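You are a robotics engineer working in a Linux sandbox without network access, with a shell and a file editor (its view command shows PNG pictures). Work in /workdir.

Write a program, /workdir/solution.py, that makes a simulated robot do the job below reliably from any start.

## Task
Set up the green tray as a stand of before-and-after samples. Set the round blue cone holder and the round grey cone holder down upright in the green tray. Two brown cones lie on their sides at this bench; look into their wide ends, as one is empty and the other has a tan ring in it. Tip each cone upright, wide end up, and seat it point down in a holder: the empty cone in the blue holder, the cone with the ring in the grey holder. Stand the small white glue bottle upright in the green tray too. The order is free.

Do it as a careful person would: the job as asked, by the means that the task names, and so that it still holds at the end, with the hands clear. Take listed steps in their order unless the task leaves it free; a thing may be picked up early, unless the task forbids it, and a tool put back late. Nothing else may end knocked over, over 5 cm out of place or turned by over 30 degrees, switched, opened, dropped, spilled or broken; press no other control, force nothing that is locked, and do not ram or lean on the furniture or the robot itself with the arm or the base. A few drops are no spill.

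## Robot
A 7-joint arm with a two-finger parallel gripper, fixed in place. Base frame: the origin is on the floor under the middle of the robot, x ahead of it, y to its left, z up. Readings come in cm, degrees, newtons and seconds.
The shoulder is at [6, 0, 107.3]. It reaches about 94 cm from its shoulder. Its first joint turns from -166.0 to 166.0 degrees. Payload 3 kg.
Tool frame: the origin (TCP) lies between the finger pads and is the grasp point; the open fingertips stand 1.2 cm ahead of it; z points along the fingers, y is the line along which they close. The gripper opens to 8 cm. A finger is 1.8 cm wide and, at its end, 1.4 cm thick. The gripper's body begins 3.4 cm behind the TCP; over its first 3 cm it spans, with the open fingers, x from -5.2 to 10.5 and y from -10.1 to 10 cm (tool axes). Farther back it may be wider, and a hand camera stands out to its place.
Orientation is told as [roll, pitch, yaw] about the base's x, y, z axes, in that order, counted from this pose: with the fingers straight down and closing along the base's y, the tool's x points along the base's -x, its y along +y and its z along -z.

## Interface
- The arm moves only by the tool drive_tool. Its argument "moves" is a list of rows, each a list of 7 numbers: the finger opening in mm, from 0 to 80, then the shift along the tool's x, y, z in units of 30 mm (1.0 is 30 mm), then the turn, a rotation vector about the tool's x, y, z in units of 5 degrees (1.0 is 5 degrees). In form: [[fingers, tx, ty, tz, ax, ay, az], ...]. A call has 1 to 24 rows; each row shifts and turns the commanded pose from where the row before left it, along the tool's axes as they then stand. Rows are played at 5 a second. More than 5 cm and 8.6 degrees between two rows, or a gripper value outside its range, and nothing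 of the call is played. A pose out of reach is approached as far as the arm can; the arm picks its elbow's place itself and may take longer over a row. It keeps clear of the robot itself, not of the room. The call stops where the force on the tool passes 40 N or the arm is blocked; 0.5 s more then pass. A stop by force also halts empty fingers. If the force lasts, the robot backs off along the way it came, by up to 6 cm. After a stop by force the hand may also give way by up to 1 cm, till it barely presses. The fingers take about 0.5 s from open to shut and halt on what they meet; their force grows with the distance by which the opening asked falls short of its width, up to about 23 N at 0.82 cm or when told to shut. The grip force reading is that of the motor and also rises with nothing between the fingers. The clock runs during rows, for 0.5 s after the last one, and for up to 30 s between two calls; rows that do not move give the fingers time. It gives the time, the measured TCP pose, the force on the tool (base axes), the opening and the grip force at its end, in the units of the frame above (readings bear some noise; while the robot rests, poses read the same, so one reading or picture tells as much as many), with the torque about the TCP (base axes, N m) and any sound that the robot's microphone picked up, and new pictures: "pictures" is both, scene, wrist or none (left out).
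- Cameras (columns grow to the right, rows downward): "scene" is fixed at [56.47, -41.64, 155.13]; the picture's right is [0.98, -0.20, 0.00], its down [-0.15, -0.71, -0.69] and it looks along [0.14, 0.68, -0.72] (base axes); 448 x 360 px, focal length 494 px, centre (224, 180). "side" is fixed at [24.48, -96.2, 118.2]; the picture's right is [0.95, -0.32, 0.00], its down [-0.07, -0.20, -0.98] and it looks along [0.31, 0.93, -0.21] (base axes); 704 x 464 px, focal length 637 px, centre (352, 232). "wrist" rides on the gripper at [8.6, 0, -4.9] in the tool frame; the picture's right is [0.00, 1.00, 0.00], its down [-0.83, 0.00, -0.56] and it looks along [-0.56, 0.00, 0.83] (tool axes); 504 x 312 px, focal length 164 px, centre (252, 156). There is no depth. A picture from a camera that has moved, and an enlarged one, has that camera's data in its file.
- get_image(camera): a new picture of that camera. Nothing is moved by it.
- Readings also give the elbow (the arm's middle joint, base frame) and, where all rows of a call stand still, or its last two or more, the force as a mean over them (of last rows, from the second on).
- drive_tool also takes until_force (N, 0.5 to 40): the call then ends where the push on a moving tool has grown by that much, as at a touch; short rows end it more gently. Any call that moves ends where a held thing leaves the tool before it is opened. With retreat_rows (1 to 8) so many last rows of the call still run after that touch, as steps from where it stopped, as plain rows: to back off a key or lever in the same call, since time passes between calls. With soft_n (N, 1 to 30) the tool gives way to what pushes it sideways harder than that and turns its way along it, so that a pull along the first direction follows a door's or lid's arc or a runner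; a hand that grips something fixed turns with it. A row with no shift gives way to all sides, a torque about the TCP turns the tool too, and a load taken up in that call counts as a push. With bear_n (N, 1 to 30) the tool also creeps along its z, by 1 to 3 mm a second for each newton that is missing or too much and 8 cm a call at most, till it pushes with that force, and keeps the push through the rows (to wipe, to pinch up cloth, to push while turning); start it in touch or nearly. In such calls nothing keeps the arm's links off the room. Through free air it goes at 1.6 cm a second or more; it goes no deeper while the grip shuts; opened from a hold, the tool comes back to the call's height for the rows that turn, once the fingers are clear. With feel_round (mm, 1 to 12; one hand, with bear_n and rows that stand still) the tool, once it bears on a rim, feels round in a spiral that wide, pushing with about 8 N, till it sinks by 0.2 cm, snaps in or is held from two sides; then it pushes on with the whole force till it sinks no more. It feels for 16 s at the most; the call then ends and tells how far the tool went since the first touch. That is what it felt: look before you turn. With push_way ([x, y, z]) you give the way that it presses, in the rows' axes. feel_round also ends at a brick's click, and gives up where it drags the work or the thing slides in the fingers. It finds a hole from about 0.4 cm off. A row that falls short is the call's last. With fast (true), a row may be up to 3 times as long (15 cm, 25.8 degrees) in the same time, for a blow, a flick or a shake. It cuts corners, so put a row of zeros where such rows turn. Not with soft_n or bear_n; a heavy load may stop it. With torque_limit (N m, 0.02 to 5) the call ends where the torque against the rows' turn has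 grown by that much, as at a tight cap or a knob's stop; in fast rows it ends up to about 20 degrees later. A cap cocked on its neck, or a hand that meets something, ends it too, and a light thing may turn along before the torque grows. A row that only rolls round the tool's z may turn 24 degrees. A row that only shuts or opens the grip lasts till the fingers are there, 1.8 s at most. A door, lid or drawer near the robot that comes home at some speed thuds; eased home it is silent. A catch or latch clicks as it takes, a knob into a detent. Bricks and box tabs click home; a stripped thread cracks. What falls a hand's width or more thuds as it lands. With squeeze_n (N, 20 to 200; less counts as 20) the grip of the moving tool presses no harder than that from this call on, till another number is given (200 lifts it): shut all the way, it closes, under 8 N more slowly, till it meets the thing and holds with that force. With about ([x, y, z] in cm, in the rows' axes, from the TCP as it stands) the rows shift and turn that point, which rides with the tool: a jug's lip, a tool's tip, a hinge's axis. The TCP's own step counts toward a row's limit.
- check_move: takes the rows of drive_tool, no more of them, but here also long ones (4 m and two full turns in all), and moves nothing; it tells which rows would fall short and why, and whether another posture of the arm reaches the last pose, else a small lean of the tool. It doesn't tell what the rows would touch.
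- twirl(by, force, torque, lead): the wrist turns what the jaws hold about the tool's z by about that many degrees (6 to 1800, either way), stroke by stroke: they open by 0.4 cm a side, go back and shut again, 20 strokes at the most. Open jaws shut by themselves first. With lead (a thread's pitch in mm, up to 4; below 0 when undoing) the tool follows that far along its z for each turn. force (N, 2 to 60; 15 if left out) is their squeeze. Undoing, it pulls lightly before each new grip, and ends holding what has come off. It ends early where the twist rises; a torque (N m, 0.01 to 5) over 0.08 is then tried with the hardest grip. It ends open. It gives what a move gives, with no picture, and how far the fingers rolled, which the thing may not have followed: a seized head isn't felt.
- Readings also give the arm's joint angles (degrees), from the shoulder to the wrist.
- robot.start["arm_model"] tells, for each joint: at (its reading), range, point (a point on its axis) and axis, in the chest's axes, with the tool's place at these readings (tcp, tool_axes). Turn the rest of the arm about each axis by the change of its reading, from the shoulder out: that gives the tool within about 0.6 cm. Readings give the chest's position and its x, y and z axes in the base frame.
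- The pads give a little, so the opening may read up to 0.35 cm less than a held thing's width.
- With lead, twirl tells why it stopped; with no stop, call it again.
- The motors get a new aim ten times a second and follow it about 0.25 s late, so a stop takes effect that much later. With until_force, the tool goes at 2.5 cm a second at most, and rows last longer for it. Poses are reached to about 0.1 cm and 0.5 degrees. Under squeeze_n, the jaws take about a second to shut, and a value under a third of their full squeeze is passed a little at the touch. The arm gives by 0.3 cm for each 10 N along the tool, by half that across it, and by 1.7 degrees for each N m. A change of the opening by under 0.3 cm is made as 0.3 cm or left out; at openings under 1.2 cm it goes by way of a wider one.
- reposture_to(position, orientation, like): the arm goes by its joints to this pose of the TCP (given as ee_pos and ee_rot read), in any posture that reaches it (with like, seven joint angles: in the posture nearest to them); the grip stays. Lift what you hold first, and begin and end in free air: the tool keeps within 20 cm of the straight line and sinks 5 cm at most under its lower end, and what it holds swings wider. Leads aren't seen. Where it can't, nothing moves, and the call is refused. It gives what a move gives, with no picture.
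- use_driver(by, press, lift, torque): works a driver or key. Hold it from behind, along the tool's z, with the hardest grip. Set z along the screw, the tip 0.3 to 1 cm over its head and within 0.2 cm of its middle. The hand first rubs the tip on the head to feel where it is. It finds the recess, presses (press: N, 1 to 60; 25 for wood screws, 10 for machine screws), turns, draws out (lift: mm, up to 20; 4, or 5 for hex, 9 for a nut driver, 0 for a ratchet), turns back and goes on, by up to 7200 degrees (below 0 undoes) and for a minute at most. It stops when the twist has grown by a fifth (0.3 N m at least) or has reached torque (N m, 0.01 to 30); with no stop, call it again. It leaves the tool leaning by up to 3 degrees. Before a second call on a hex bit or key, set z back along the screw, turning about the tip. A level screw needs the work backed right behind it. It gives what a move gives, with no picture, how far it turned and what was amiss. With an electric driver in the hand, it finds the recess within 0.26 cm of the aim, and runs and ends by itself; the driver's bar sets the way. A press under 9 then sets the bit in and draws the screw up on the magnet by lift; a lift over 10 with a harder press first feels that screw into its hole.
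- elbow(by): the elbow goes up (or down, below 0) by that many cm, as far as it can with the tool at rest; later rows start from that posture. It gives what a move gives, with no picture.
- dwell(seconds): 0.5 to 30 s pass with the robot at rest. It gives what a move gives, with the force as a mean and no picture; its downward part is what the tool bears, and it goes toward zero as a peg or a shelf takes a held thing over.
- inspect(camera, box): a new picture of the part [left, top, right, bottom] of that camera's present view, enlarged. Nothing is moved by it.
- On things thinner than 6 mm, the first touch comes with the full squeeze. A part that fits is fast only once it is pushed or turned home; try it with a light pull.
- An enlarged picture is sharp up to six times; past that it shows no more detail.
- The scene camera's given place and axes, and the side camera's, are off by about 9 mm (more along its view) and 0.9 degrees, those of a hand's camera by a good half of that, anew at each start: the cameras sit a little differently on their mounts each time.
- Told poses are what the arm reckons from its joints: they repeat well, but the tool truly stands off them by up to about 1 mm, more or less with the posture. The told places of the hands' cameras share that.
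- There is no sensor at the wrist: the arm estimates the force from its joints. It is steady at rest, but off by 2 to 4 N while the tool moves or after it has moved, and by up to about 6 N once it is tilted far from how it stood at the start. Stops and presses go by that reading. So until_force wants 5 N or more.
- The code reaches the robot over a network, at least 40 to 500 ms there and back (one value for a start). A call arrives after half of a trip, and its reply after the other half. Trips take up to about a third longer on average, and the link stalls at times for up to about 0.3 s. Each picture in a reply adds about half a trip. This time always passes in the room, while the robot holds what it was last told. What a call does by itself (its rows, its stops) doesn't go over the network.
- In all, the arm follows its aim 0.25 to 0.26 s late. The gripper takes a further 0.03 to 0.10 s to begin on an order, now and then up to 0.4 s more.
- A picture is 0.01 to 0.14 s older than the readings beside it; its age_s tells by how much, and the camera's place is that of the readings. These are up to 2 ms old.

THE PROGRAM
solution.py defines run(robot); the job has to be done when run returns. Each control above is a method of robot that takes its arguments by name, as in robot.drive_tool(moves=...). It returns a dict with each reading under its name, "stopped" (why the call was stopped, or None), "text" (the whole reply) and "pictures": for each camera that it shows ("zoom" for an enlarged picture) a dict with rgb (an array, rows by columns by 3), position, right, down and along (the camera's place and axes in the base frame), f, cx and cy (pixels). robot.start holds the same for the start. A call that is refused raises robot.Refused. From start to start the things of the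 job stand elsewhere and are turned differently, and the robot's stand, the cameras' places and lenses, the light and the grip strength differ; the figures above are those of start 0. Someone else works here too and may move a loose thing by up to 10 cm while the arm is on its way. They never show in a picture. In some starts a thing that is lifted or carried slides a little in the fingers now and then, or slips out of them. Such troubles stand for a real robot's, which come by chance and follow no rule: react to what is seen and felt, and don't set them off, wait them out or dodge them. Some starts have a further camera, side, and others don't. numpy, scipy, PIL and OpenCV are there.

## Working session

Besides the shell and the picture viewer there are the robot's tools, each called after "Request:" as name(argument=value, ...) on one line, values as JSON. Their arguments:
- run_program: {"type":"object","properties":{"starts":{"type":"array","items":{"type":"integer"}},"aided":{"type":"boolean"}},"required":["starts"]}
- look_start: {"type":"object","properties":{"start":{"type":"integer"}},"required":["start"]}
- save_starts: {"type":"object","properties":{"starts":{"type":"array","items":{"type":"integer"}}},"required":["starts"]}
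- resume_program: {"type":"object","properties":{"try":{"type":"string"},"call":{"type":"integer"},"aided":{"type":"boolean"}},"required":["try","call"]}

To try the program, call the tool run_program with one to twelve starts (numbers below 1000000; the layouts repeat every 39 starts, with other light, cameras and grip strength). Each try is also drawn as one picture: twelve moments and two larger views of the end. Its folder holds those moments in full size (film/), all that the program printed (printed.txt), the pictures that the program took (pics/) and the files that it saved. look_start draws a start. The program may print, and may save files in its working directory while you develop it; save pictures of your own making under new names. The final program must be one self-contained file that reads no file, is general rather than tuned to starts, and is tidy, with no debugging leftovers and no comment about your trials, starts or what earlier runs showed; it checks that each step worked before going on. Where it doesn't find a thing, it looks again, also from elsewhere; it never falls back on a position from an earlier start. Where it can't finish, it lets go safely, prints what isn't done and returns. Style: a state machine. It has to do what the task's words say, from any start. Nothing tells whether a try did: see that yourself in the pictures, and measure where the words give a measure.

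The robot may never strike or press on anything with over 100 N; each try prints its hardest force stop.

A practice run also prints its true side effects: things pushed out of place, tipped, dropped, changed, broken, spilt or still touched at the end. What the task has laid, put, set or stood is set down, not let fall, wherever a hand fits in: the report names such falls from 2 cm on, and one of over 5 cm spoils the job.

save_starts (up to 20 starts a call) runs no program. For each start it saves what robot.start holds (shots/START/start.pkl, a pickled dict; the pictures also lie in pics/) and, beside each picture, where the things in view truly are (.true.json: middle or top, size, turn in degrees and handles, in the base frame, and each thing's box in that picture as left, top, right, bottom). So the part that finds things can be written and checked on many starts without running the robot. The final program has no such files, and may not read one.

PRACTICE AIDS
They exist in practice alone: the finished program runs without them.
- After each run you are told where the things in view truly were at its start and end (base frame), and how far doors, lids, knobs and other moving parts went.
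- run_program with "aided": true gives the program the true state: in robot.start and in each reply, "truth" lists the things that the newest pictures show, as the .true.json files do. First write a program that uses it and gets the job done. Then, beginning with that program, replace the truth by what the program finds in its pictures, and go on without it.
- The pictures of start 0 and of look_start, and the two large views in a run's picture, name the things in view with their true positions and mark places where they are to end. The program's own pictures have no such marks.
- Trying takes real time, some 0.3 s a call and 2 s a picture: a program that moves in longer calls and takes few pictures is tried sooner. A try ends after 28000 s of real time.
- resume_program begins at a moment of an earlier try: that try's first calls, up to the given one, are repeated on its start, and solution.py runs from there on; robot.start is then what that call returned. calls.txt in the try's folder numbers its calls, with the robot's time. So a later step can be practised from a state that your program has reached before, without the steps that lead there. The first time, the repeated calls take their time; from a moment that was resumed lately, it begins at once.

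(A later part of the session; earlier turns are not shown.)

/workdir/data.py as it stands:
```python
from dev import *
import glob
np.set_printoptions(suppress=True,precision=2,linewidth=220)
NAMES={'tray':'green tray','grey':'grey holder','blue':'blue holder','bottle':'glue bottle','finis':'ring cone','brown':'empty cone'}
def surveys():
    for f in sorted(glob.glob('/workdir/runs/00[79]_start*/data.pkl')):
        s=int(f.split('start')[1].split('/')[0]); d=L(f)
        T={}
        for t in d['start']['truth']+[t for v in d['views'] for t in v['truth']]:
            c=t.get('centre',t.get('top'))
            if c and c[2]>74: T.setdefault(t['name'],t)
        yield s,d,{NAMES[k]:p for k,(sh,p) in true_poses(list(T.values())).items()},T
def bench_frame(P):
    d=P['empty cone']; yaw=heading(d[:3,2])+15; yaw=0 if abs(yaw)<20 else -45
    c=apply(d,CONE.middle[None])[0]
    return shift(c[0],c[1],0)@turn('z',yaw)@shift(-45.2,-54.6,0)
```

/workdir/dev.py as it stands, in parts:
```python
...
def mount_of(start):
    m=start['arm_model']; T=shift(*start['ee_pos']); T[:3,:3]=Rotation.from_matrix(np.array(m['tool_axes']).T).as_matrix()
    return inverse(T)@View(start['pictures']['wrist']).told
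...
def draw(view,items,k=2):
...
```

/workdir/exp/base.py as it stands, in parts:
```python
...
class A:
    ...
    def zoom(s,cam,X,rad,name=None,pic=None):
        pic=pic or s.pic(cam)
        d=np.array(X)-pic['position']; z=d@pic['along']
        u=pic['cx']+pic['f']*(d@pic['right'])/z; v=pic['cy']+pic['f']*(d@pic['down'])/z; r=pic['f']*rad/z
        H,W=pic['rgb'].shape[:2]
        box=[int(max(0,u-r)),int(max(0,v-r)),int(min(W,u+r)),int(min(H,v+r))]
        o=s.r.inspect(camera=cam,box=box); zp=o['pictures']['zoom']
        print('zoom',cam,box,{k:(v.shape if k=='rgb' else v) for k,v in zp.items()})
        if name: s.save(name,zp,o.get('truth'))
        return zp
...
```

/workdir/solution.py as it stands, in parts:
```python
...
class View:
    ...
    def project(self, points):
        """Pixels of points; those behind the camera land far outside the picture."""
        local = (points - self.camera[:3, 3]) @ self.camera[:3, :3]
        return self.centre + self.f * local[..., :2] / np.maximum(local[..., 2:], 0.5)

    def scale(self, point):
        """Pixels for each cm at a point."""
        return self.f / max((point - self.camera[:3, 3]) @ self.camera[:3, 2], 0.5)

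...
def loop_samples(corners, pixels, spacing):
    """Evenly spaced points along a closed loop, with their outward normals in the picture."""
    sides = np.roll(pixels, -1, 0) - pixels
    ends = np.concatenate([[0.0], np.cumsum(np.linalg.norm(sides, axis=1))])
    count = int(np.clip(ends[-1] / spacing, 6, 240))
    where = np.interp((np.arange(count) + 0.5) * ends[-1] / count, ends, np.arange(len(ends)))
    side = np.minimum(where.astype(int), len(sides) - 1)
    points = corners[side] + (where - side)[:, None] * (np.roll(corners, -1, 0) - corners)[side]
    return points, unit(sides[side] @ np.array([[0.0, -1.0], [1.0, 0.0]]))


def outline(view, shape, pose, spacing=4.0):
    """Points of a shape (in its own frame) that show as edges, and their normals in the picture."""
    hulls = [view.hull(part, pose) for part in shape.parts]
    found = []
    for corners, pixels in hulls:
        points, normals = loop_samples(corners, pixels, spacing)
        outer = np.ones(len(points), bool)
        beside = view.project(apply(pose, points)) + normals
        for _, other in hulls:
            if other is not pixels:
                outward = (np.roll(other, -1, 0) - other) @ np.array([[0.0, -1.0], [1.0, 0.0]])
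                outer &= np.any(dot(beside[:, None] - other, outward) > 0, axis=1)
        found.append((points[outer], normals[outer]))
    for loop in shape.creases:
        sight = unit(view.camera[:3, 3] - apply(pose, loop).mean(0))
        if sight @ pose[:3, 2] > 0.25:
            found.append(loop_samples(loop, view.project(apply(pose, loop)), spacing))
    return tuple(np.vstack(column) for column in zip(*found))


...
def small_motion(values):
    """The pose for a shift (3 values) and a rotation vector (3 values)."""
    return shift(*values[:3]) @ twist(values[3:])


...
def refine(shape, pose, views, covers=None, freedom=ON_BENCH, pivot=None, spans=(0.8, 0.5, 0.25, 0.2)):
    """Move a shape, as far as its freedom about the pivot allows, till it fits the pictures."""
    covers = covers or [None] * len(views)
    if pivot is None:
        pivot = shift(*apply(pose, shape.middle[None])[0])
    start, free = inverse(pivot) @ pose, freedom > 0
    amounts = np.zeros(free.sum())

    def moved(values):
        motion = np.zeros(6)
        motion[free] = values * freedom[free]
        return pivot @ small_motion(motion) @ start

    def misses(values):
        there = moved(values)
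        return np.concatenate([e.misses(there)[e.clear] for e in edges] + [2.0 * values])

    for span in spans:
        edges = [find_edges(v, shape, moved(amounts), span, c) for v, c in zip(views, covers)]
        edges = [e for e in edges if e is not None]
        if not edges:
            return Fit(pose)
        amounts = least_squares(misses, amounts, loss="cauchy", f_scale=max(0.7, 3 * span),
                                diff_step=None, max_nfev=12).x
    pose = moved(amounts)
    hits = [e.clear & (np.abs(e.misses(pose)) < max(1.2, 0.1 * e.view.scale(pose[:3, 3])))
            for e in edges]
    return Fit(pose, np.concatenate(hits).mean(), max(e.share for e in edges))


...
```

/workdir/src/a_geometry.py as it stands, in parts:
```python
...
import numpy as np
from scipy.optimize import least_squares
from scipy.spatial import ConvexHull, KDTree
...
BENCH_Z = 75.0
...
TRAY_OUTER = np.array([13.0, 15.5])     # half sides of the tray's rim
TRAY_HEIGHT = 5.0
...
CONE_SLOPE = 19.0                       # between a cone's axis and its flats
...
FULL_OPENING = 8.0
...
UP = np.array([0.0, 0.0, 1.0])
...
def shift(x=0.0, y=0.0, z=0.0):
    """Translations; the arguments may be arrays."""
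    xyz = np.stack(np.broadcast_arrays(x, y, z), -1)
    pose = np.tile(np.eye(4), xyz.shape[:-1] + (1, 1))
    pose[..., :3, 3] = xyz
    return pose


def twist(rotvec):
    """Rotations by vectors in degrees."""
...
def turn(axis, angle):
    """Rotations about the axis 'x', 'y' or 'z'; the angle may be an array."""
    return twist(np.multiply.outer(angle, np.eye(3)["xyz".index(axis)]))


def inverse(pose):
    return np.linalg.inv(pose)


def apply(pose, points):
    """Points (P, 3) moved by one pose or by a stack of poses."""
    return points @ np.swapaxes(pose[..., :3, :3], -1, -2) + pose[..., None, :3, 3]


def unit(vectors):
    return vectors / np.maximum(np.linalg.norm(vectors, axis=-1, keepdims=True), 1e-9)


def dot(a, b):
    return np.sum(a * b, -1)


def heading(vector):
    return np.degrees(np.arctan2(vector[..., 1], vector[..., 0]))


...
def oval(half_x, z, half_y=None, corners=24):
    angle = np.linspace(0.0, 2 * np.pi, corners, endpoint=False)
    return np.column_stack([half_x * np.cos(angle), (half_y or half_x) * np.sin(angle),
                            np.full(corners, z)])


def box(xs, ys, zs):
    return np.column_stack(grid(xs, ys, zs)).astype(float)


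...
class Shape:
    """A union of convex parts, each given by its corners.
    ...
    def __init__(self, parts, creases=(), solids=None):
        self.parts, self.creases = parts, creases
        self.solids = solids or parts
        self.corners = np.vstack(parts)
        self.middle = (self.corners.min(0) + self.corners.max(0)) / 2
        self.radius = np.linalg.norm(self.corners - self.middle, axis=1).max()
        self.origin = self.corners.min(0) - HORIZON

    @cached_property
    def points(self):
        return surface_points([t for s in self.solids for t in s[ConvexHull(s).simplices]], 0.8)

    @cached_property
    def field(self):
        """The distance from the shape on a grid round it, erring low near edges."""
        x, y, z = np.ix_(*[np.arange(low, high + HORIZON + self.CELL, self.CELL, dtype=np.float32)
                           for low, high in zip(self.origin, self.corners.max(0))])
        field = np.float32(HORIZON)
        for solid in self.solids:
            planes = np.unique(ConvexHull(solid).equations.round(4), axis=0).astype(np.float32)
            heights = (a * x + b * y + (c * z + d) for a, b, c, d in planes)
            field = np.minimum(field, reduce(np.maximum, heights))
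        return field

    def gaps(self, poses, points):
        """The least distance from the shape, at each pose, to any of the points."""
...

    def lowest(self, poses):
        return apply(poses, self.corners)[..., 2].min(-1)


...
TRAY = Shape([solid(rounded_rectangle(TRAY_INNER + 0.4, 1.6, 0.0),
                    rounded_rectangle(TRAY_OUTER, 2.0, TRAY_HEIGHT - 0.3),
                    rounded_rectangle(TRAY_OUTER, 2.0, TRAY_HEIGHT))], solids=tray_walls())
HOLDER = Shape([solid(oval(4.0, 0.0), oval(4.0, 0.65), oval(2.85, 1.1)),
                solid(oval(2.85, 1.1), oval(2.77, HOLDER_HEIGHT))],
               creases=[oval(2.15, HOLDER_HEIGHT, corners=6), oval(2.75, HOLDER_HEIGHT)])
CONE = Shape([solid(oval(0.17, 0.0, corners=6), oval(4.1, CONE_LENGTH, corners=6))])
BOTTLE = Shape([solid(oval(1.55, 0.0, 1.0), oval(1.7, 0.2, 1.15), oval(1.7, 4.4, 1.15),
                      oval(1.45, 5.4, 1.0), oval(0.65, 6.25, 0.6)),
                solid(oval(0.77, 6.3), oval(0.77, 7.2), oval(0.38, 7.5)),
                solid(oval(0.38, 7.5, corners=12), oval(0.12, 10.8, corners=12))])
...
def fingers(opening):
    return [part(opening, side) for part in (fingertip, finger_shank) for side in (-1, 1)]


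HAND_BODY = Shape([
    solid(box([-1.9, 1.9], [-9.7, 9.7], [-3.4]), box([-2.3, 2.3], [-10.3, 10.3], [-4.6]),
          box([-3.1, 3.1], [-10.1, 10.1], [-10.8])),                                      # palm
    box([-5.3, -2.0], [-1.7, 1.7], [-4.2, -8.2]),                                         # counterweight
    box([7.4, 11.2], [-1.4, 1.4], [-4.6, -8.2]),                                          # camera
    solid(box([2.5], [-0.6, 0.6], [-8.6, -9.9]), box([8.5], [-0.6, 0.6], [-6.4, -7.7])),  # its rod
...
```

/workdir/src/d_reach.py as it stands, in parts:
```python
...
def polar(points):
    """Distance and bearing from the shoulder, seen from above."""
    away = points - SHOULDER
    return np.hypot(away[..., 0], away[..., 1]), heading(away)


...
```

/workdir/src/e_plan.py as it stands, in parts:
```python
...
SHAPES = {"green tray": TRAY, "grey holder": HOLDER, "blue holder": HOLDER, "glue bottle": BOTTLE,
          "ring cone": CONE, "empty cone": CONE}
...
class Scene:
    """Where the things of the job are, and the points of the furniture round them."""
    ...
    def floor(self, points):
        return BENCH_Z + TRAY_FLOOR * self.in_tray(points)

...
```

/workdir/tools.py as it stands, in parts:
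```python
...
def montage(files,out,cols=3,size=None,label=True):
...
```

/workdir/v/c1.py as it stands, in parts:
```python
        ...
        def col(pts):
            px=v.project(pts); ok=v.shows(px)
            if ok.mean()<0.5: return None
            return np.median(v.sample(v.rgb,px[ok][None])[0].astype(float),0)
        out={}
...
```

```bash
cd /workdir; python - <<'E'
s=open('src/a_geometry.py').read()
s=s.replace('''    @cached_property
    def field(self):''','''    @cached_property
    def planes(self):
        return [np.unique(ConvexHull(s).equations.round(4), axis=0).astype(np.float32) for s in self.solids]

    @cached_property
    def field(self):''')
s=s.replace('''        for solid in self.solids:
            planes = np.unique(ConvexHull(solid).equations.round(4), axis=0).astype(np.float32)
''','''        for planes in self.planes:
''')
s=s.replace('''    def lowest(self, poses):''','''    def hides(self, pose, eye, points, margin=0.2):
        """Whether the shape stands between an eye and each point."""
        local = apply(inverse(pose), np.vstack([eye, points]))
        hidden = np.zeros(len(points), bool)
        for planes in self.planes:
            slope = (local[1:] - local[0]) @ planes[:, :3].T + 1e-9
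            crossing = (margin - planes[:, :3] @ local[0] - planes[:, 3]) / slope
            enters = np.where(slope < 0, crossing, 0.0).max(1, initial=0.0)
            hidden |= enters < np.where(slope > 0, crossing, 1.0).min(1, initial=1.0)
        return hidden

    def lowest(self, poses):''')
s=s.replace('''from scipy.optimize''','''from scipy import ndimage
from scipy.optimize''')
open('src/a_geometry.py','w').write(s)
E
cat > src/b_vision.py <<'E'


# ---------------------------------------------------------------- pictures

# A colour is its log brightness, log red over green and log blue over green, then their spreads.
GREEN = np.array([[4.1, -0.46, -0.39], [0.7, 0.17, 0.15]])
BLUE = np.array([[4.1, -0.18, 0.25], [0.7, 0.17, 0.14]])
GREY = np.array([[4.2, 0.0, -0.11], [0.5, 0.12, 0.12]])
BROWN = np.array([[3.5, 0.34, -0.2], [0.6, 0.19, 0.2]])
WHITE = np.array([[4.9, 0.08, -0.13], [0.55, 0.14, 0.13]])
WOOD = np.array([[4.0, 0.45, -0.6], [0.7, 0.17, 0.19]])
BLACK = np.array([[2.7, -0.03, -0.05], [0.65, 0.2, 0.22]])


@cache
def hand_in_view(opening):
    return Shape(HAND_BODY.parts[:1] + fingers(opening))


class View:
    """A picture and its camera. A hand camera's picture also knows where the hand is."""

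    def __init__(self, picture, mount=None, opening=FULL_OPENING):
        self.rgb = picture["rgb"]
        self.size = np.array(self.rgb.shape[1::-1])
        self.f = picture["f"]
        self.centre = np.array([picture["cx"], picture["cy"]]) - 0.5
        self.told = shift(*picture["position"])
        axes = np.column_stack([picture[name] for name in ("right", "down", "along")])
        self.told[:3, :3] = Rotation.from_matrix(axes).as_matrix()
        self.camera = self.told
        self.tool = None if mount is None else self.told @ inverse(mount)
        self.blockers = [] if mount is None else [(hand_in_view(round(opening, 1)), self.tool)]
        self.smooth = cv2.GaussianBlur(np.sqrt(self.rgb.astype(np.float32) + 8.0), (0, 0), 0.8)
        self.grain = 0.03 + np.median(np.linalg.norm(np.diff(self.smooth, axis=1), axis=-1))
        red, green, blue = np.moveaxis(np.log(np.maximum(self.smooth ** 2 - 6.0, 1.0)), -1, 0)
        self.colours = np.dstack([(red + green + blue) / 3, red - green, blue - green])
        self.edge_map = cache(self.edge_map)

    def project(self, points):
        """Pixels of points; those behind the camera land far outside the picture."""
        local = (points - self.camera[:3, 3]) @ self.camera[:3, :3]
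        return self.centre + self.f * local[..., :2] / np.maximum(local[..., 2:], 0.5)

    def scale(self, point):
        """Pixels for each cm at a point."""
        return self.f / max((point - self.camera[:3, 3]) @ self.camera[:3, 2], 0.5)

    def frames(self, pixels):
        return np.all((pixels > 2) & (pixels < self.size - 3), -1)

    def cells(self, pixels):
        """Rows and columns of the nearest pixels."""
        column, row = np.moveaxis(np.clip(pixels + 0.5, 0, self.size - 1).astype(int), -1, 0)
        return row, column

    def shows(self, points, blockers=()):
        """Whether points are in the picture and not behind the hand or the blockers."""
        shown = self.frames(self.project(points))
        for shape, pose in [*self.blockers, *blockers]:
            shown[shown] = ~shape.hides(pose, self.camera[:3, 3], points[shown])
        return shown

    def likeness(self, colour, points):
        """How near the picture's colour at the points comes to a colour, from 0 to 1."""
        off = (self.colours[self.cells(self.project(points))] - colour[0]) / colour[1]
        return np.exp(-0.125 * dot(off, off) ** 2 / 2)

    def edge_map(self, slack):
        """How clear an edge lies within some pixels, for each of eight directions across it."""
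        gx = cv2.Sobel(self.smooth, -1, 1, 0, scale=0.125)
        gy = cv2.Sobel(self.smooth, -1, 0, 1, scale=0.125)
        strength = np.sqrt(dot(gx, gx) + dot(gy, gy)) + 1e-6
        clarity = strength ** 2 / (strength ** 2 + (2.5 * self.grain) ** 2)
        maps = []
        for angle in np.arange(8) * np.pi / 8:
            across = np.linalg.norm(gx * np.cos(angle) + gy * np.sin(angle), axis=-1) / strength
            maps.append(cv2.dilate((clarity * across ** 8).astype(np.float32), np.ones((2 * slack + 1,) * 2)))
        return np.array(maps)


def mean_likeness(views, colour, points, blockers=None):
    """The likeness over the views that show each point, and the number of those views."""
    shown = np.array([view.frames(view.project(points)) if blockers is None else view.shows(points, blockers)
                      for view in views])
    likeness = np.array([view.likeness(colour, points) for view in views])
    return (likeness * shown).sum(0) / np.maximum(shown.sum(0), 1), shown.sum(0)


# ---------------------------------------------------------------- fitting shapes to pictures

QUARTER_TURN = np.array([[0.0, -1.0], [1.0, 0.0]])


def loop_samples(corners, pixels, spacing):
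    """Evenly spaced points along a closed loop, with their outward normals in the picture."""
    sides = np.roll(pixels, -1, 0) - pixels
    ends = np.concatenate([[0.0], np.cumsum(np.linalg.norm(sides, axis=1))])
    count = int(np.clip(ends[-1] / spacing, 6, 240))
    where = np.interp((np.arange(count) + 0.5) * ends[-1] / count, ends, np.arange(len(ends)))
    side = np.minimum(where.astype(int), len(sides) - 1)
    points = corners[side] + (where - side)[:, None] * (np.roll(corners, -1, 0) - corners)[side]
    return points, unit(sides[side] @ QUARTER_TURN)


def outline(view, shape, pose, spacing=4.0):
    """Points of a shape (in its own frame) that show as edges, and their normals in the picture."""
    hulls = []
    for part in shape.parts:
        pixels = view.project(apply(pose, part)).astype(np.float32)
        order = cv2.convexHull(pixels, returnPoints=False).ravel()
        hulls.append((part[order], pixels[order]))
    found = []
    for corners, pixels in hulls:
        points, normals = loop_samples(corners, pixels, spacing)
        outer = np.ones(len(points), bool)
        beside = view.project(apply(pose, points)) + normals
        for _, other in hulls:
            if other is not pixels:
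                outward = (np.roll(other, -1, 0) - other) @ QUARTER_TURN
                outer &= np.any(beside @ outward.T > dot(other, outward), axis=1)
        found.append((points[outer], normals[outer]))
    for loop in shape.creases:
        if unit(view.camera[:3, 3] - apply(pose, loop).mean(0)) @ pose[:3, 2] > 0.25:
            found.append(loop_samples(loop, view.project(apply(pose, loop)), spacing))
    return tuple(np.vstack(column) for column in zip(*found))


class Edges:
    """The outline of a shape in a picture, and the sharpest edge within a span across it."""

    def __init__(self, view, shape, pose, span, blockers=()):
        points, normals = outline(view, shape, pose)
        shown = view.shows(apply(pose, points), blockers)
        self.view, self.points, self.normals, self.share = view, points[shown], normals[shown], shown.mean()
        self.pixels = view.project(apply(pose, self.points))
        self.clear = np.zeros(len(self.points), bool)
        if shown.any():
            self.scale = view.scale(apply(pose, self.points).mean(0))
            self.snap(int(np.clip(span * self.scale, 3, 24)))

    def snap(self, half):
        steps = np.arange(-half - 2, half + 3)
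        across = self.pixels[:, None] + steps[:, None] * self.normals[:, None]
        tangents = (self.normals @ QUARTER_TURN)[:, None]
        profile = sum(cv2.remap(self.view.smooth, (across + k * tangents).astype(np.float32), None,
                                cv2.INTER_LINEAR) for k in (-1.5, 0.0, 1.5)) / 3
        slope = np.linalg.norm(profile[:, 2:] - profile[:, :-2], axis=-1) / 2
        left, middle, right = slope[:, :-2], slope[:, 1:-1], slope[:, 2:]
        peak = (middle >= left) & (middle >= right) & self.view.frames(across[:, 2:-2])
        merit = peak * np.sqrt(middle) * np.exp(-0.8 * (steps[2:-2] / half) ** 2)
        best = np.arange(len(merit)), merit.argmax(1)
        left, middle, right = left[best], middle[best], right[best]
        fraction = np.clip(0.5 * (right - left) / np.maximum(2 * middle - left - right, 1e-6), -0.5, 0.5)
        self.pixels = self.pixels + (steps[2:-2][best[1]] + fraction)[:, None] * self.normals
        self.clear = peak[best] & (middle > 1.5 * self.view.grain)

    def misses(self, pose):
        """How many pixels the outline at a pose lies off the clear edges."""
        return dot(self.view.project(apply(pose, self.points)) - self.pixels, self.normals)[self.clear]

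    def hits(self, pose):
        return np.sum(np.abs(self.misses(pose)) < max(1.0, 0.1 * self.scale)) if self.clear.any() else 0


def small_motion(values):
    """The pose for a shift (3 values) and a rotation vector (3 values)."""
    return shift(*values[:3]) @ twist(values[3:])


# How freely a fitted thing may shift and turn, along and about the axes of its pivot.
ON_BENCH = np.array([3.0, 3.0, 0.0, 0.0, 0.0, 30.0])
IN_FINGERS = np.array([1.0, 0.1, 1.0, 2.0, 15.0, 2.0])
UNSETTLED = np.array([1.0, 1.0, 0.5, 5.0, 5.0, 15.0])
CAMERA_PLAY = np.array([0.5, 0.5, 1.0, 0.6, 0.6, 0.6])


@dataclass
class Fit:
    pose: np.ndarray
    support: float          # share of the shown outline that lies on an edge
    share: float            # how much of the outline the best picture shows


def refine(shape, pose, views, blockers=(), freedom=ON_BENCH, pivot=None, spans=(0.8, 0.5, 0.25)):
    """Move a shape, as far as its freedom about the pivot allows, till it fits the pictures."""
    if pivot is None:
        pivot = shift(*apply(pose, shape.middle[None])[0])
    start, axes = inverse(pivot) @ pose, np.diag(freedom)[freedom > 0]
    amounts = np.zeros(len(axes))

    def moved(values):
        return pivot @ small_motion(values @ axes) @ start

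    def misses(values):
        there = moved(values)
        return np.concatenate([e.misses(there) for e in edges] + [2.0 * values])

    for span in spans:
        edges = [Edges(view, shape, moved(amounts), span, blockers) for view in views]
        amounts = least_squares(misses, amounts, loss="cauchy", f_scale=max(0.7, 3 * span), max_nfev=8).x
    pose = moved(amounts)
    support = sum(e.hits(pose) for e in edges) / max(sum(len(e.points) for e in edges), 1)
    return Fit(pose, support, max(e.share for e in edges))


def calibrate(views, things, error, spans):
    """Fit the hand camera's offset on its mount and the things' places to several pictures at once."""
    values = np.concatenate([error / CAMERA_PLAY, np.zeros(3 * len(things))])

    def placed(values):
        offset = small_motion(values[:6] * CAMERA_PLAY)
        for view in views:
            view.camera = view.told @ offset
        return [(shape, shift(x, y) @ shift(*pose[:3, 3]) @ turn("z", 10 * spin) @ shift(*-pose[:3, 3]) @ pose)
                for (shape, pose), (x, y, spin) in zip(things, values[6:].reshape(-1, 3))]

    def misses(values):
        now = placed(values)
        return np.concatenate([e.misses(now[k][1]) for k, e in edges] + [values])

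    for span in spans:
        now = placed(values)
        edges = [(k, Edges(view, *thing, span, now[:k] + now[k + 1:]))
                 for k, thing in enumerate(now) for view in views]
        values = least_squares(misses, values, loss="cauchy", f_scale=max(0.6, 2 * span), max_nfev=8).x
    return values[:6] * CAMERA_PLAY, [pose for _, pose in placed(values)]
E
cat > src/c_find.py <<'E'


# ---------------------------------------------------------------- finding things

def resting(shape, tilt, turns, roll=0.0):
    """Poses of a shape tilted on the level z = 0, with its middle over the origin."""
    tilted = turn("x", tilt) @ turn("z", roll) @ shift(*-shape.middle)
    return turn("z", turns) @ shift(z=-shape.lowest(tilted)) @ tilted


ALL_ROUND = np.arange(0.0, 360.0, 10.0)
AS_FOUND = {HOLDER: resting(HOLDER, 0.0, [0.0, 20.0, 40.0]),
            CONE: resting(CONE, 90.0 - CONE_SLOPE, ALL_ROUND),
            BOTTLE: resting(BOTTLE, 0.0, [0.0, 45.0, 90.0, 135.0])}
TOPPLED = {HOLDER: resting(HOLDER, 105.0, ALL_ROUND),
           CONE: resting(CONE, 180.0, ALL_ROUND[:6]),
           BOTTLE: resting(BOTTLE, 90.0, ALL_ROUND)}


def bench_grid(step, z):
    """A square grid of points round the robot, as rows and columns."""
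    ticks = np.arange(-110.0, 110.0, step)
    return np.stack(np.broadcast_arrays(ticks[:, None], ticks[None], z), -1)


def tray_guesses(views):
    """Poses that fit the largest green patch of the tray's size."""
    points = bench_grid(1.0, BENCH_Z + TRAY_HEIGHT - 1.0)
    green = (mean_likeness(views, GREEN, points)[0] > 0.4) & (polar(points)[0] < 100)
    labels, count = ndimage.label(ndimage.binary_opening(ndimage.binary_closing(green), iterations=2))
    areas = np.bincount(labels.ravel(), minlength=2)[1:]
    if areas.max() < TRAY_OUTER.prod():
        return []
    middle, _, angle = cv2.minAreaRect(points[labels == areas.argmax() + 1][:, :2].astype(np.float32))
    return shift(*middle, BENCH_Z) @ turn("z", [angle, angle + 90.0])


def rough_poses(shape, colour, rests, views, tiles, floor):
    """The best matches of a shape's outline and colour, within square tiles of 6 cm."""
    offsets = box(*[np.arange(-3.0, 3.0, 0.4)] * 2, [0.0])
    height = apply(rests[0], shape.middle[None])[0] * UP
    core = box(*[(-0.6, 0.0, 0.6)] * 2, [0.0]) + height
    matches = []
    for tile in tiles:
        spots = tile + offsets
        spots[:, 2] = floor(spots)
        likeness = mean_likeness(views, colour, spots[:, None] + core)[0].mean(1)
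        spots, likeness = spots[likeness > 0.3], likeness[likeness > 0.3]
        seeing = [view for view in views if view.frames(view.project(spots + height)).any()]
        for rest in rests if seeing else []:
            pose, edge, seen = shift(*spots[0]) @ rest, 0.0, 0.0
            for view in seeing:
                scale = view.scale(spots[0] + height)
                points, normals = outline(view, shape, pose, 0.7 * scale)
                pixels = view.project(apply(pose, points) + (spots - spots[0])[:, None])
                across = np.round(heading(normals) / 22.5).astype(int) % 8
                edges = view.edge_map(int(np.clip(0.28 * scale, 1, 4)))[(across, *view.cells(pixels))]
                framed = view.frames(pixels)
                edge, seen = edge + (edges * framed).mean(1), seen + framed.mean(1)
            score = edge / (seen + 0.3) * likeness ** 0.3
            matches.append((score.max(), shift(*spots[score.argmax()]) @ rest))
    return [pose for _, pose in sorted(matches, key=lambda match: -match[0])]


def colour_share(shape, colour, pose, views, blockers):
    """How much of what shows of a shape has its colour."""
    inner = apply(pose, shape.middle + 0.6 * (shape.points[::4] - shape.middle))
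    likeness, count = mean_likeness(views, colour, inner, blockers)
    return likeness[count > 0].mean() if count.any() else 0.0


def search(shape, colour, rests, views, tiles, floor, blockers, tries=6):
    """Good fits of a shape at different places in the tiles, the best first."""
    tried, fits = [], []
    for pose in rough_poses(shape, colour, rests, views, tiles, floor):
        middle = apply(pose, shape.middle[None])
        if (sum(np.linalg.norm(middle - other) < 4.0 for other in tried) >= 2
                or any(other.gaps(there[None], middle)[0] < 1.0 for other, there in blockers)):
            continue
        tried.append(middle)
        fit = refine(shape, pose, views, blockers)
        fit.support *= min(1.0, 2.0 * colour_share(shape, colour, fit.pose, views, blockers))
        fits.append(fit)
        if len(tried) == tries:
            break
    distinct = []
    for fit in sorted(fits, key=lambda fit: -fit.support):
        middles = [apply(other.pose, shape.middle[None]) for other in (fit, *distinct)]
        if fit.share > 0.5 and all(np.linalg.norm(middles[0] - other) > 4.0 for other in middles[1:]):
            distinct.append(fit)
    return distinct


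def find_furniture(views, blockers):
    """Points on the wooden walls and the black bulk that rise from the bench."""
    step, levels = 1.5, BENCH_Z + np.arange(0.5, 46.0, 1.5)
    heights = np.zeros(bench_grid(step, 0.0).shape[:2])
    for colour, widest in ((WOOD, 0.5), (BLACK, 6.5)):
        feet = bench_grid(step, BENCH_Z + widest)
        taken = np.abs(polar(feet)[0] - 75.0) < 33.0
        shown = np.array([view.shows(feet[taken], blockers) for view in views])
        alike = np.array([view.likeness(colour, feet[taken]) > 0.15 for view in views])
        taken[taken] = (shown.sum(0) > 1) & (alike | ~shown).all(0)
        taken = ndimage.binary_opening(ndimage.binary_closing(taken), np.ones((3, 3)))
        columns = feet[taken][:, None] * (1 - UP) + np.maximum(levels, BENCH_Z + widest)[:, None] * UP
        likeness, count = mean_likeness(views, colour, columns)
        filled = np.logical_and.accumulate((likeness > 0.45) | (count == 0), axis=1)
        heights[taken] = np.maximum(heights[taken], filled.sum(1))
    heights = (heights > 0) * ndimage.maximum_filter(heights, 3)
    filled = np.arange(len(levels)) < heights[..., None]
    row, column, level = np.nonzero(filled & ~ndimage.binary_erosion(filled, border_value=1))
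    return bench_grid(step, 0.0)[row, column] + levels[level, None] * UP
E
cat > v/p1.py <<'E'
import sys,time; sys.path.insert(0,'/workdir')
from data import *
COL={'grey holder':GREY,'blue holder':BLUE,'glue bottle':WHITE,'cone':BROWN}
def mid(sh,p): return apply(p,sh.middle[None])[0]
def err(n,p,q):
    sh=SHAPES[n]; d=mid(sh,p)-mid(sh,q); per={TRAY:180,HOLDER:60,BOTTLE:180,CONE:360}[sh]
    a=heading(p[:3,0])-heading(q[:3,0]); return '%4.2f/%-3.0f'%(np.hypot(*d[:2]),(a+per/2)%per-per/2)
sel=[int(a) for a in sys.argv[1:]]
for s,d,P,T in surveys():
    if sel and s not in sel: continue
    t0=time.time(); mount=mount_of(d['start'])
    g=tray_guesses([View(d['start']['pictures']['scene'])])
    o='%d scene %4.1f'%(s,np.linalg.norm((g[0]-P['green tray'])[:2,3]) if len(g) else -1)
    full=[View(v['full'],mount) for v in d['views']]; zoom=[View(v['zoom'],mount) for v in d['views']]; views=full+zoom
    f=max((refine(TRAY,g,full,spans=(3,2,1.2)) for g in tray_guesses(full)),key=lambda f:f.support)
    e,(tray,)=calibrate(views,[(TRAY,f.pose)],np.zeros(6),(1.2,0.8,0.4,0.25))
    o+=' tray %s'%err('green tray',tray,P['green tray']); t1=time.time()
    sc=Scene(); sc.poses['green tray']=tray
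    tiles=bench_grid(6.0,BENCH_Z).reshape(-1,3); tiles=tiles[(np.abs(polar(tiles)[0]-72)<28)&(mean_likeness(full,GREY,tiles)[1]>0)]
    found={'green tray':tray}
    for n in ('blue holder','cone','grey holder','glue bottle'):
        sh=SHAPES.get(n,CONE); t=time.time()
        fits=search(sh,COL[n],AS_FOUND[sh],views,tiles,sc.floor,[(SHAPES[k],p) for k,p in found.items()])
        o+=' |%s %s %.0fs'%(n[:4],' '.join('%.2f'%f.support for f in fits[:3 if sh is CONE else 2]),time.time()-t)
        if n=='cone':
            for f in fits[:2]: found[min(('ring cone','empty cone'),key=lambda k:np.linalg.norm((P[k]-f.pose)[:3,3]))]=f.pose
        elif fits: found[n]=fits[0].pose
    e,ps=calibrate(views,[(SHAPES[k],p) for k,p in found.items()],e,(0.4,0.25))
    print(o,'\n     ',' '.join(k[:4]+' '+err(k,p,P[k]) for k,p in zip(found,ps)),e,np.array(d['delta']) if 'delta' in d else '','%.0f %.0f'%(t1-t0,time.time()-t0),flush=True)
    pickle.dump((e,dict(zip(found,ps))),open(f'v/found{s}.pkl','wb'))
E
python v/p1.py 39 53 56 61
```

```text
39 scene  1.4 tray 0.80/89  |blue  1s |cone 0.60 0.48 0.37 12s |grey 0.54 0.26 6s |glue 0.28 5s 
      gree 0.47/89  ring 0.87/-3  empt 1.05/-0  grey 2.41/3   glue 30.89/-83 [ 0.22  2.33  0.8   4.29 -1.61  0.2 ] [ 0.33  0.39 -1.04  0.15 -0.2  -0.6 ] 0 25
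53 scene  0.8 tray 0.35/-1  |blue 0.61 0.21 2s |cone 0.66 0.61 0.53 15s |grey 0.49 0.43 4s |glue 0.40 0.36 5s 
      gree 0.30/-1  blue 0.37/17  empt 46.50/69  ring 0.45/-1  grey 0.24/-7  glue 1.05/-80 [ 0.98 -0.25 -0.03  0.07 -1.04 -0.06]  0 28
56 scene  1.8 tray 2.31/2   |blue 0.41 0.22 2s |cone 0.47 0.43 0.36 17s |grey 0.42 0.39 3s |glue 0.50 0.48 3s 
      gree 2.69/2   blue 2.22/14  ring 2.35/3   empt 2.01/0   grey 46.75/17  glue 60.05/-49 [-1.32 -4.27 -0.72 -4.02  2.53 -0.02]  0 26
61 scene  5.1 tray 0.94/-0  |blue 0.72 0.26 2s |cone 0.93 0.86 0.43 14s |grey 0.73 0.45 5s |glue 0.65 0.42 4s 
      gree 1.02/-0  blue 0.51/-2  ring 0.35/-0  empt 0.44/-0  grey 0.35/-1  glue 0.70/-7  [-0.26 -0.07 -0.53 -0.11 -0.02 -0.51]  0 26
```

```bash
cd /workdir; cat > v/p2.py <<'E'
import sys,time; sys.path.insert(0,'/workdir')
from data import *
ims=[]
for s,d,P,T in surveys():
    if s not in (39,56,61): continue
    mount=mount_of(d['start'])
    full=[View(v['full'],mount) for v in d['views']]
    G=tray_guesses(full); fs=[refine(TRAY,g,full,spans=(3,2,1.2)) for g in G]
    print(s,[(g[:2,3]-P['green tray'][:2,3],heading(g[:3,0])) for g in G],[(f.pose[:2,3]-P['green tray'][:2,3],f.support) for f in fs])
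    v=max(full,key=lambda v:v.frames(v.project(apply(P['green tray'],TRAY.corners))).mean())
    ims.append(draw(v,[(TRAY,G[0],(0,0,255)),(TRAY,max(fs,key=lambda f:f.support).pose,(0,255,255))],1))
    pts=bench_grid(0.5,79.)[200:420,200:420]; m=mean_likeness(full,GREEN,pts)[0]; ims.append(cv2.cvtColor((m*255).astype(np.uint8),cv2.COLOR_GRAY2BGR))
montage(ims[::2]+ims[1::2],'v/a.png',3)
E
python v/p2.py
```

```text
39 [(array([ 0.2, -0.1]), np.float64(45.00000000000001)), (array([ 0.2, -0.1]), np.float64(135.0))] [(array([-0.28,  0.65]), np.float64(0.17486338797814208)), (array([0.03, 0.09]), np.float64(0.16045845272206305))]
56 [(array([0., 0.]), np.float64(89.99999999999999)), (array([0., 0.]), np.float64(180.0))] [(array([-0.81, -1.29]), np.float64(0.19883040935672514)), (array([-0.39, -0.37]), np.float64(0.22796352583586627))]
61 [(array([0. , 1.5]), np.float64(89.99999999999999)), (array([0. , 1.5]), np.float64(180.0))] [(array([-0.22, -0.04]), np.float64(0.1994219653179191)), (array([-0.  ,  1.35]), np.float64(0.3677811550151976))]
```

View /workdir/v/a.png

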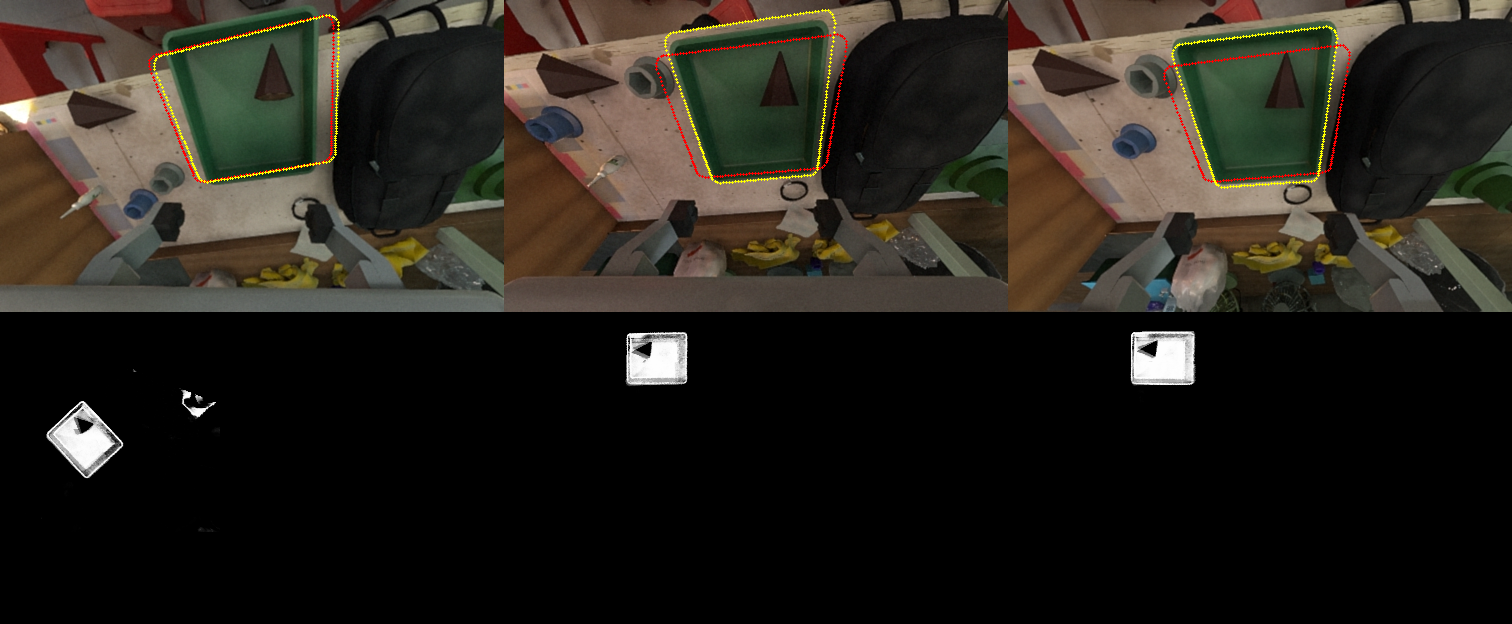

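```bash
cd /workdir; python - <<'E'
s=open('src/b_vision.py').read()
s=s.replace("GREEN = np.array([[4.1, -0.46, -0.39], [0.7, 0.17, 0.15]])","GREEN = np.array([[3.8, -0.5, -0.41], [0.9, 0.19, 0.17]])")
s=s.replace('''    def likeness(self, colour, points):
        """How near the picture's colour at the points comes to a colour, from 0 to 1."""
        off = (self.colours[self.cells(self.project(points))] - colour[0]) / colour[1]
        return np.exp(-0.125 * dot(off, off) ** 2 / 2)
''','''    def colour_map(self, colour):
        """How near each pixel comes to a colour, from 0 to 1."""
        off = (self.colours - np.float32(colour[0])) / np.float32(colour[1])
        return np.exp(-dot(off, off) ** 2 / 16)

    def likeness(self, colour, points):
        return self.colour_map(colour)[self.cells(self.project(points))]
''')
s=s.replace("self.edge_map = cache(self.edge_map)","self.colour_map, self.edge_map = cache(self.colour_map), cache(self.edge_map)")
import re
s=re.sub(r"np\.array\(\[\[([^\]]*)\], \[([^\]]*)\]\]\)\n(?=(BLUE|GREY|BROWN|WHITE|WOOD|BLACK|\n\n@cache))",r"((\1), (\2))\n",s)
s=s.replace('''            self.snap(int(np.clip(span * self.scale, 3, 24)))

    def snap(self, half):''','''            self.snap(int(np.clip(span * self.scale, 3, 24)), BORDER_COLOURS.get(shape))

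    def snap(self, half, colour):''')
s=s.replace('''        best = np.arange(len(merit)), merit.argmax(1)
''','''        if colour:
            likeness = self.view.colour_map(colour)[self.view.cells(across)]
            merit *= 0.2 + np.maximum(likeness[:, :-4] - likeness[:, 4:], 0.0)
        best = np.arange(len(merit)), merit.argmax(1)
''')
s=s.replace('''

@cache
def hand_in_view''','''BORDER_COLOURS = {TRAY: GREEN, CONE: BROWN}     # these tell a thing's outline from its inner edges


@cache
def hand_in_view''')
open('src/b_vision.py','w').write(s)
s=open('src/c_find.py').read()
s=s.replace('''def tray_guesses(views):
    """Poses that fit the largest green patch of the tray's size."""''','''def rough_tray(views):
    """The tray's pose from the largest green patch, or None if that is too small."""''')
s=s.replace('''        return []
    middle, _, angle''','''        return None
    middle, sides, angle''').replace('turn("z", [angle, angle + 90.0])','turn("z", angle + 90.0 * (sides[0] > sides[1]))').replace("labels, count = ndimage.label(ndimage.binary_opening(ndimage.binary_closing(green), iterations=2))","labels = ndimage.label(ndimage.binary_opening(ndimage.binary_closing(green), iterations=2))[0]")
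open('src/c_find.py','w').write(s)
s=open('v/p1.py').read()
s=s.replace("g=tray_guesses([View(d['start']['pictures']['scene'])])","g=rough_tray([View(d['start']['pictures']['scene'])])").replace("(g[0]-P['green tray'])[:2,3]) if len(g)","(g-P['green tray'])[:2,3]) if g is not None")
s=s.replace("    f=max((refine(TRAY,g,full,spans=(3,2,1.2)) for g in tray_guesses(full)),key=lambda f:f.support)\n","").replace("[(TRAY,f.pose)],np.zeros(6),(1.2,0.8,0.4,0.25)","[(TRAY,rough_tray(full))],np.zeros(6),(2.0,1.0,0.5,0.25)")
open('v/p1.py','w').write(s)
E
sed -n 3,16p src/b_vision.py; python v/p1.py 39 53 56 61
```

```text
# ---------------------------------------------------------------- pictures

# A colour is its log brightness, log red over green and log blue over green, then their spreads.
GREEN = ((3.8, -0.5, -0.41), (0.9, 0.19, 0.17))
BLUE = ((4.1, -0.18, 0.25), (0.7, 0.17, 0.14))
GREY = ((4.2, 0.0, -0.11), (0.5, 0.12, 0.12))
BROWN = ((3.5, 0.34, -0.2), (0.6, 0.19, 0.2))
WHITE = ((4.9, 0.08, -0.13), (0.55, 0.14, 0.13))
WOOD = ((4.0, 0.45, -0.6), (0.7, 0.17, 0.19))
BLACK = ((2.7, -0.03, -0.05), (0.65, 0.2, 0.22))
BORDER_COLOURS = {TRAY: GREEN, CONE: BROWN}     # these tell a thing's outline from its inner edges


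@cache
39 scene  1.6 tray 0.37/-0  |blue 0.82 0.24 2s |cone 0.95 0.93 0.38 14s |grey 0.88 0.42 6s |glue 0.77 0.45 5s 
      gree 0.38/-0  blue 0.67/-8  ring 0.32/-1  empt 0.36/-1  grey 0.54/-0  glue 0.75/-11 [ 0.03  0.3  -1.   -0.14 -0.37 -0.24] [ 0.33  0.39 -1.04  0.15 -0.2  -0.6 ] 0 26
53 scene  0.8 tray 0.28/-0  |blue 0.85 0.19 1s |cone 0.93 0.91 0.60 11s |grey 0.86 0.41 5s |glue 0.75 0.36 4s 
      gree 0.39/-0  blue 0.62/-2  empt 0.45/-0  ring 0.36/-1  grey 0.58/-0  glue 0.52/-6  [-0.15 -0.14  0.97 -0.2   0.43 -0.03]  0 22
56 scene  1.8 tray 0.26/0   |blue 0.89 0.31 1s |cone 0.97 0.96 0.66 20s |grey 0.94 0.43 5s |glue 0.63 0.43 5s 
      gree 0.29/0   blue 0.35/-2  empt 0.33/0   ring 0.25/-0  grey 0.24/-1  glue 0.36/-1  [ 0.41  0.42 -1.33 -0.06 -0.52  0.21]  0 32
61 scene  4.6 tray 0.29/-0  |blue 0.94 0.26 2s |cone 0.98 0.98 0.46 16s |grey 0.91 0.45 6s |glue 0.81 0.53 5s 
      gree 0.23/-0  blue 0.26/1   ring 0.22/-0  empt 0.27/-0  grey 0.21/-0  glue 0.40/-6  [-0.1   0.04 -0.45  0.28 -0.04 -0.62]  0 29
```

```bash
cd /workdir; python - <<'E'
s=open('src/c_find.py').read()
s=s.replace('''    core = box(*[(-0.6, 0.0, 0.6)] * 2, [0.0]) + height
''','''    core, surround = oval(0.12 * shape.radius, 0.0, corners=5), oval(1.1 * shape.radius, 0.0, corners=8)
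''')
s=s.replace('''        likeness = mean_likeness(views, colour, spots[:, None] + core)[0].mean(1)
''','''        likeness = mean_likeness(views, colour, spots[:, None] + height + core)[0].mean(1)
        if shape in BORDER_COLOURS:
            likeness -= mean_likeness(views, colour, spots[:, None] + height + surround)[0].mean(1) ** 2
''')
s=s.replace("spots, likeness = spots[likeness > 0.3], likeness[likeness > 0.3]","spots, likeness = spots[likeness > 0.4], likeness[likeness > 0.4]")
open('src/c_find.py','w').write(s)
E
(OMP_NUM_THREADS=1 python v/p1.py $(seq 39 50) > v/o1.txt 2>&1 & OMP_NUM_THREADS=1 python v/p1.py $(seq 51 90) > v/o2.txt 2>&1; wait); cat v/o1.txt v/o2.txt | cut -c1-135
```

```text
39 scene  1.6 tray 0.37/-0  |blue 0.82 0.28 2s |cone 0.95 0.93 0.38 9s |grey 0.88 0.33 4s |glue 0.77 0.45 3s 
      gree 0.38/-0  blue 0.67/-8  ring 0.32/-1  empt 0.36/-1  grey 0.54/-0  glue 0.75/-11 [ 0.03  0.3  -1.   -0.14 -0.37 -0.24] [ 0.33 
40 scene  1.0 tray 0.47/-0  |blue 0.91 0.28 2s |cone 0.96 0.94 0.45 8s |grey 0.84 0.45 5s |glue 0.59 0.47 4s 
      gree 0.35/-0  blue 0.42/1   empt 0.34/-0  ring 0.29/-0  grey 0.33/-0  glue 85.31/-1  [ 0.33 -0.1   0.05 -0.05 -0.25  0.59] [ 0.58
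41 scene  1.4 tray 0.19/-0  |blue 0.93 0.30 1s |cone 0.97 0.93 0.40 6s |grey 0.96 0.50 3s |glue 0.72 0.45 4s 
      gree 0.20/-0  blue 0.23/-1  empt 0.16/0   ring 0.22/-0  grey 0.21/0   glue 0.21/3   [-0.01 -0.4  -0.29 -0.35 -0.12 -0.38] [-0.12 
42 scene  1.6 tray 0.30/0   |blue 0.86 0.26 2s |cone 0.95 0.92 0.66 8s |grey 0.91 0.47 5s |glue 0.83 0.44 4s 
      gree 0.29/0   blue 0.24/4   empt 0.27/0   ring 0.30/-0  grey 0.26/-0  glue 0.27/11  [-0.14 -0.06 -0.3  -0.37  0.56 -0.07] [-0.45 
43 scene  1.4 tray 0.10/-0  |blue 0.92 0.25 2s |cone 0.99 0.92 0.40 9s |grey 0.97 0.45 4s |glue 0.87 0.44 3s 
      gree 0.09/0   blue 0.11/13  empt 0.14/-0  ring 0.12/-0  grey 0.09/1   glue 0.15/-1  [-0.07 -0.1  -0.69 -0.4   0.11 -0.73] [-0.26 
44 scene  1.8 tray 0.86/-1  |blue 0.86 0.28 1s |cone 1.00 0.94 0.45 6s |grey 0.91 0.52 4s |glue 0.78 0.66 5s 
      gree 0.66/-1  blue 0.94/9   empt 0.69/-1  ring 0.61/-1  grey 0.67/-1  glue 0.92/3   [ 0.38 -0.49 -1.36 -0.15 -0.38  0.54] [ 0.87 
45 scene  2.1 tray 0.76/1   |blue 0.83 0.26 2s |cone 0.82 0.80 0.35 8s |grey 0.85 0.46 4s |glue 0.86 0.58 3s 
      gree 0.76/1   blue 0.92/-4  empt 0.73/0   ring 0.65/1   grey 0.84/-0  glue 0.78/3   [ 0.34 -0.2   0.15  0.06  0.02  0.35] [-0.12 
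46 scene  1.6 tray 0.04/-0  |blue 0.89 0.27 2s |cone 0.98 0.96 0.47 8s |grey 0.95 0.55 6s |glue 0.81 0.40 3s 
      gree 0.08/-0  blue 0.05/0   empt 0.07/-0  ring 0.09/-0  grey 0.07/0   glue 0.11/6   [0.33 0.23 0.02 0.28 0.09 0.03] [0.25 0.34 0.
47 scene  0.9 tray 0.29/0   |blue 0.85 0.20 1s |cone 0.99 0.95 0.44 7s |grey 0.94 0.43 2s |glue 0.88 0.42 4s 
      gree 0.28/0   blue 0.39/5   empt 0.29/0   ring 0.32/0   grey 0.24/1   glue 0.31/-2  [ 0.13 -0.11  0.58  0.05  0.17  0.17] [-0.07 
48 scene  1.4 tray 0.04/0   |blue 0.83 0.28 1s |cone 0.99 0.83 0.61 6s |grey 0.97 0.48 3s |glue 0.84 0.41 3s 
      gree 0.10/0   blue 0.33/-8  empt 0.12/-0  ring 0.07/0   grey 0.18/-1  glue 0.32/0   [-0.14  0.41 -0.29 -1.16 -0.05 -0.14] [-0.04 
49 scene  2.4 tray 1.15/-1  |blue 0.76 0.23 1s |cone 0.85 0.69 0.39 6s |grey 0.67 0.50 2s |glue 0.82 0.61 2s 
      gree 1.06/-1  blue 1.22/-2  empt 1.08/-1  ring 1.18/-0  grey 1.02/-0  glue 1.19/23  [-1.2  -0.03 -0.43 -0.32 -0.03  0.26] [-0.49 
50 scene  1.6 tray 3.43/1   |blue 0.86 0.55 1s |cone 1.00 0.88 0.55 6s |grey 0.86 0.50 6s |glue 0.89 0.70 6s 
      gree 3.14/-1  blue 3.34/-21 empt 3.95/-1  ring 2.98/-1  grey 3.43/-11 glue 5.30/2   [-2.54 -0.65 -0.06 -0.95 -0.87  0.03] [-0.1  
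53 scene  0.8 tray 0.28/-0  |blue 0.85 0.19 2s |cone 0.93 0.91 0.37 7s |grey 0.86 0.42 3s |glue 0.75 0.40 4s 
      gree 0.39/-0  blue 0.62/-2  empt 0.45/-0  ring 0.36/-1  grey 0.58/-0  glue 0.52/-6  [-0.15 -0.14  0.97 -0.2   0.43 -0.03]  0 17
56 scene  1.8 tray 0.26/0   |blue 0.89 0.31 1s |cone 0.97 0.96 0.66 10s |grey 0.94 0.43 3s |glue 0.63 0.43 4s 
      gree 0.29/0   blue 0.35/-2  empt 0.33/0   ring 0.25/-0  grey 0.24/-1  glue 0.36/-1  [ 0.41  0.42 -1.33 -0.06 -0.52  0.21]  0 20
61 scene  4.6 tray 0.29/-0  |blue 0.94 0.26 1s |cone 0.98 0.98 0.59 8s |grey 0.91 0.43 5s |glue 0.81 0.36 5s 
      gree 0.23/-0  blue 0.26/1   ring 0.22/-0  empt 0.27/-0  grey 0.21/-0  glue 0.40/-6  [-0.1   0.04 -0.45  0.28 -0.04 -0.62]  0 21
63 scene  2.1 tray 0.91/0   |blue 0.73 0.27 1s |cone 0.62 0.52 0.40 6s |grey 0.46 0.38 1s |glue 0.74 0.49 2s 
      gree 0.57/-1  blue 0.82/7   ring 0.46/-1  empt 0.52/-1  grey 0.61/-1  glue 0.84/2   [-0.13  0.04  0.43 -0.39 -0.44  0.29]  0 11
64 scene  2.7 tray 0.41/0   |blue 0.93 0.26 1s |cone 0.98 0.97 0.41 8s |grey 0.95 0.38 4s |glue 0.81 0.36 4s 
      gree 0.32/0   blue 0.32/2   empt 0.32/0   ring 0.28/0   grey 0.26/1   glue 0.37/12  [-0.07  0.24  0.12  0.28 -0.06 -0.78]  0 18
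66 scene  0.4 tray 0.14/-1  |blue 0.86 0.37 1s |cone 0.95 0.83 0.36 6s |grey 0.90 0.43 6s |glue 0.83 0.45 4s 
      gree 0.16/-0  blue 0.25/3   empt 0.12/-0  ring 0.18/-0  grey 0.23/-0  glue 0.30/0   [-0.04  0.08 -0.8  -0.43 -0.22 -0.1 ]  0 17
68 scene  0.5 tray 1.05/-1  |blue 0.53 0.19 1s |cone 0.70 0.61 0.48 8s |grey 0.47 0.45 3s |glue 0.57 0.43 4s 
      gree 0.95/-1  blue 0.51/-14 ring 0.96/-0  empt 43.86/-90 grey 1.23/-5  glue 70.65/-20 [ 1.01 -0.29 -0.37 -0.77 -1.68 -0.03]  0 17
69 scene  1.6 tray 0.24/-0  |blue 0.88 0.25 1s |cone 0.99 0.97 0.60 6s |grey 0.95 0.42 2s |glue 0.86 0.43 3s 
      gree 0.15/0   blue 0.22/-6  empt 0.14/-0  ring 0.21/-0  grey 0.16/1   glue 0.22/-0  [-0.06 -0.7  -0.04  0.04  0.01  0.14]  0 12
70 scene  2.1 tray 0.64/0   |blue 0.86 0.28 1s |cone 0.99 0.97 0.52 7s |grey 0.89 0.39 3s |glue 0.90 0.41 4s 
      gree 0.67/1   blue 0.85/-4  ring 0.61/0   empt 0.69/1   grey 0.61/1   glue 0.87/-7  [-0.08 -0.67 -0.08 -0.53 -0.17 -0.76]  0 15
73 scene  2.1 tray 0.32/0   |blue 0.86 0.26 1s |cone 0.98 0.98 0.42 5s |grey 0.93 0.41 3s |glue 0.78 0.34 3s 
      gree 0.30/0   blue 0.39/3   empt 0.39/0   ring 0.25/0   grey 0.28/0   glue 0.40/-1  [ 0.56 -0.08  0.45 -0.57 -0.23 -0.24]  0 12
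78 scene  1.6 tray 0.38/1   |blue 0.83 0.26 1s |cone 0.96 0.95 0.56 7s |grey 0.89 0.40 2s |glue 0.82 0.51 3s 
      gree 0.33/1   blue 0.51/-12 empt 0.37/0   ring 0.24/0   grey 0.46/3   glue 0.50/-6  [ 0.55  0.14 -0.37 -0.54 -0.3  -0.22]  0 13
84 scene  6.5 tray 0.32/0   |blue 0.86 0.38 1s |cone 1.00 0.96 0.82 6s |grey 0.92 0.53 5s |glue 0.90 0.48 3s 
      gree 0.44/-0  blue 0.60/-2  empt 0.46/-0  ring 0.51/-0  grey 0.55/-0  glue 0.60/5   [ 0.3   0.06 -0.7  -0.08 -0.31 -0.03]  0 15
```

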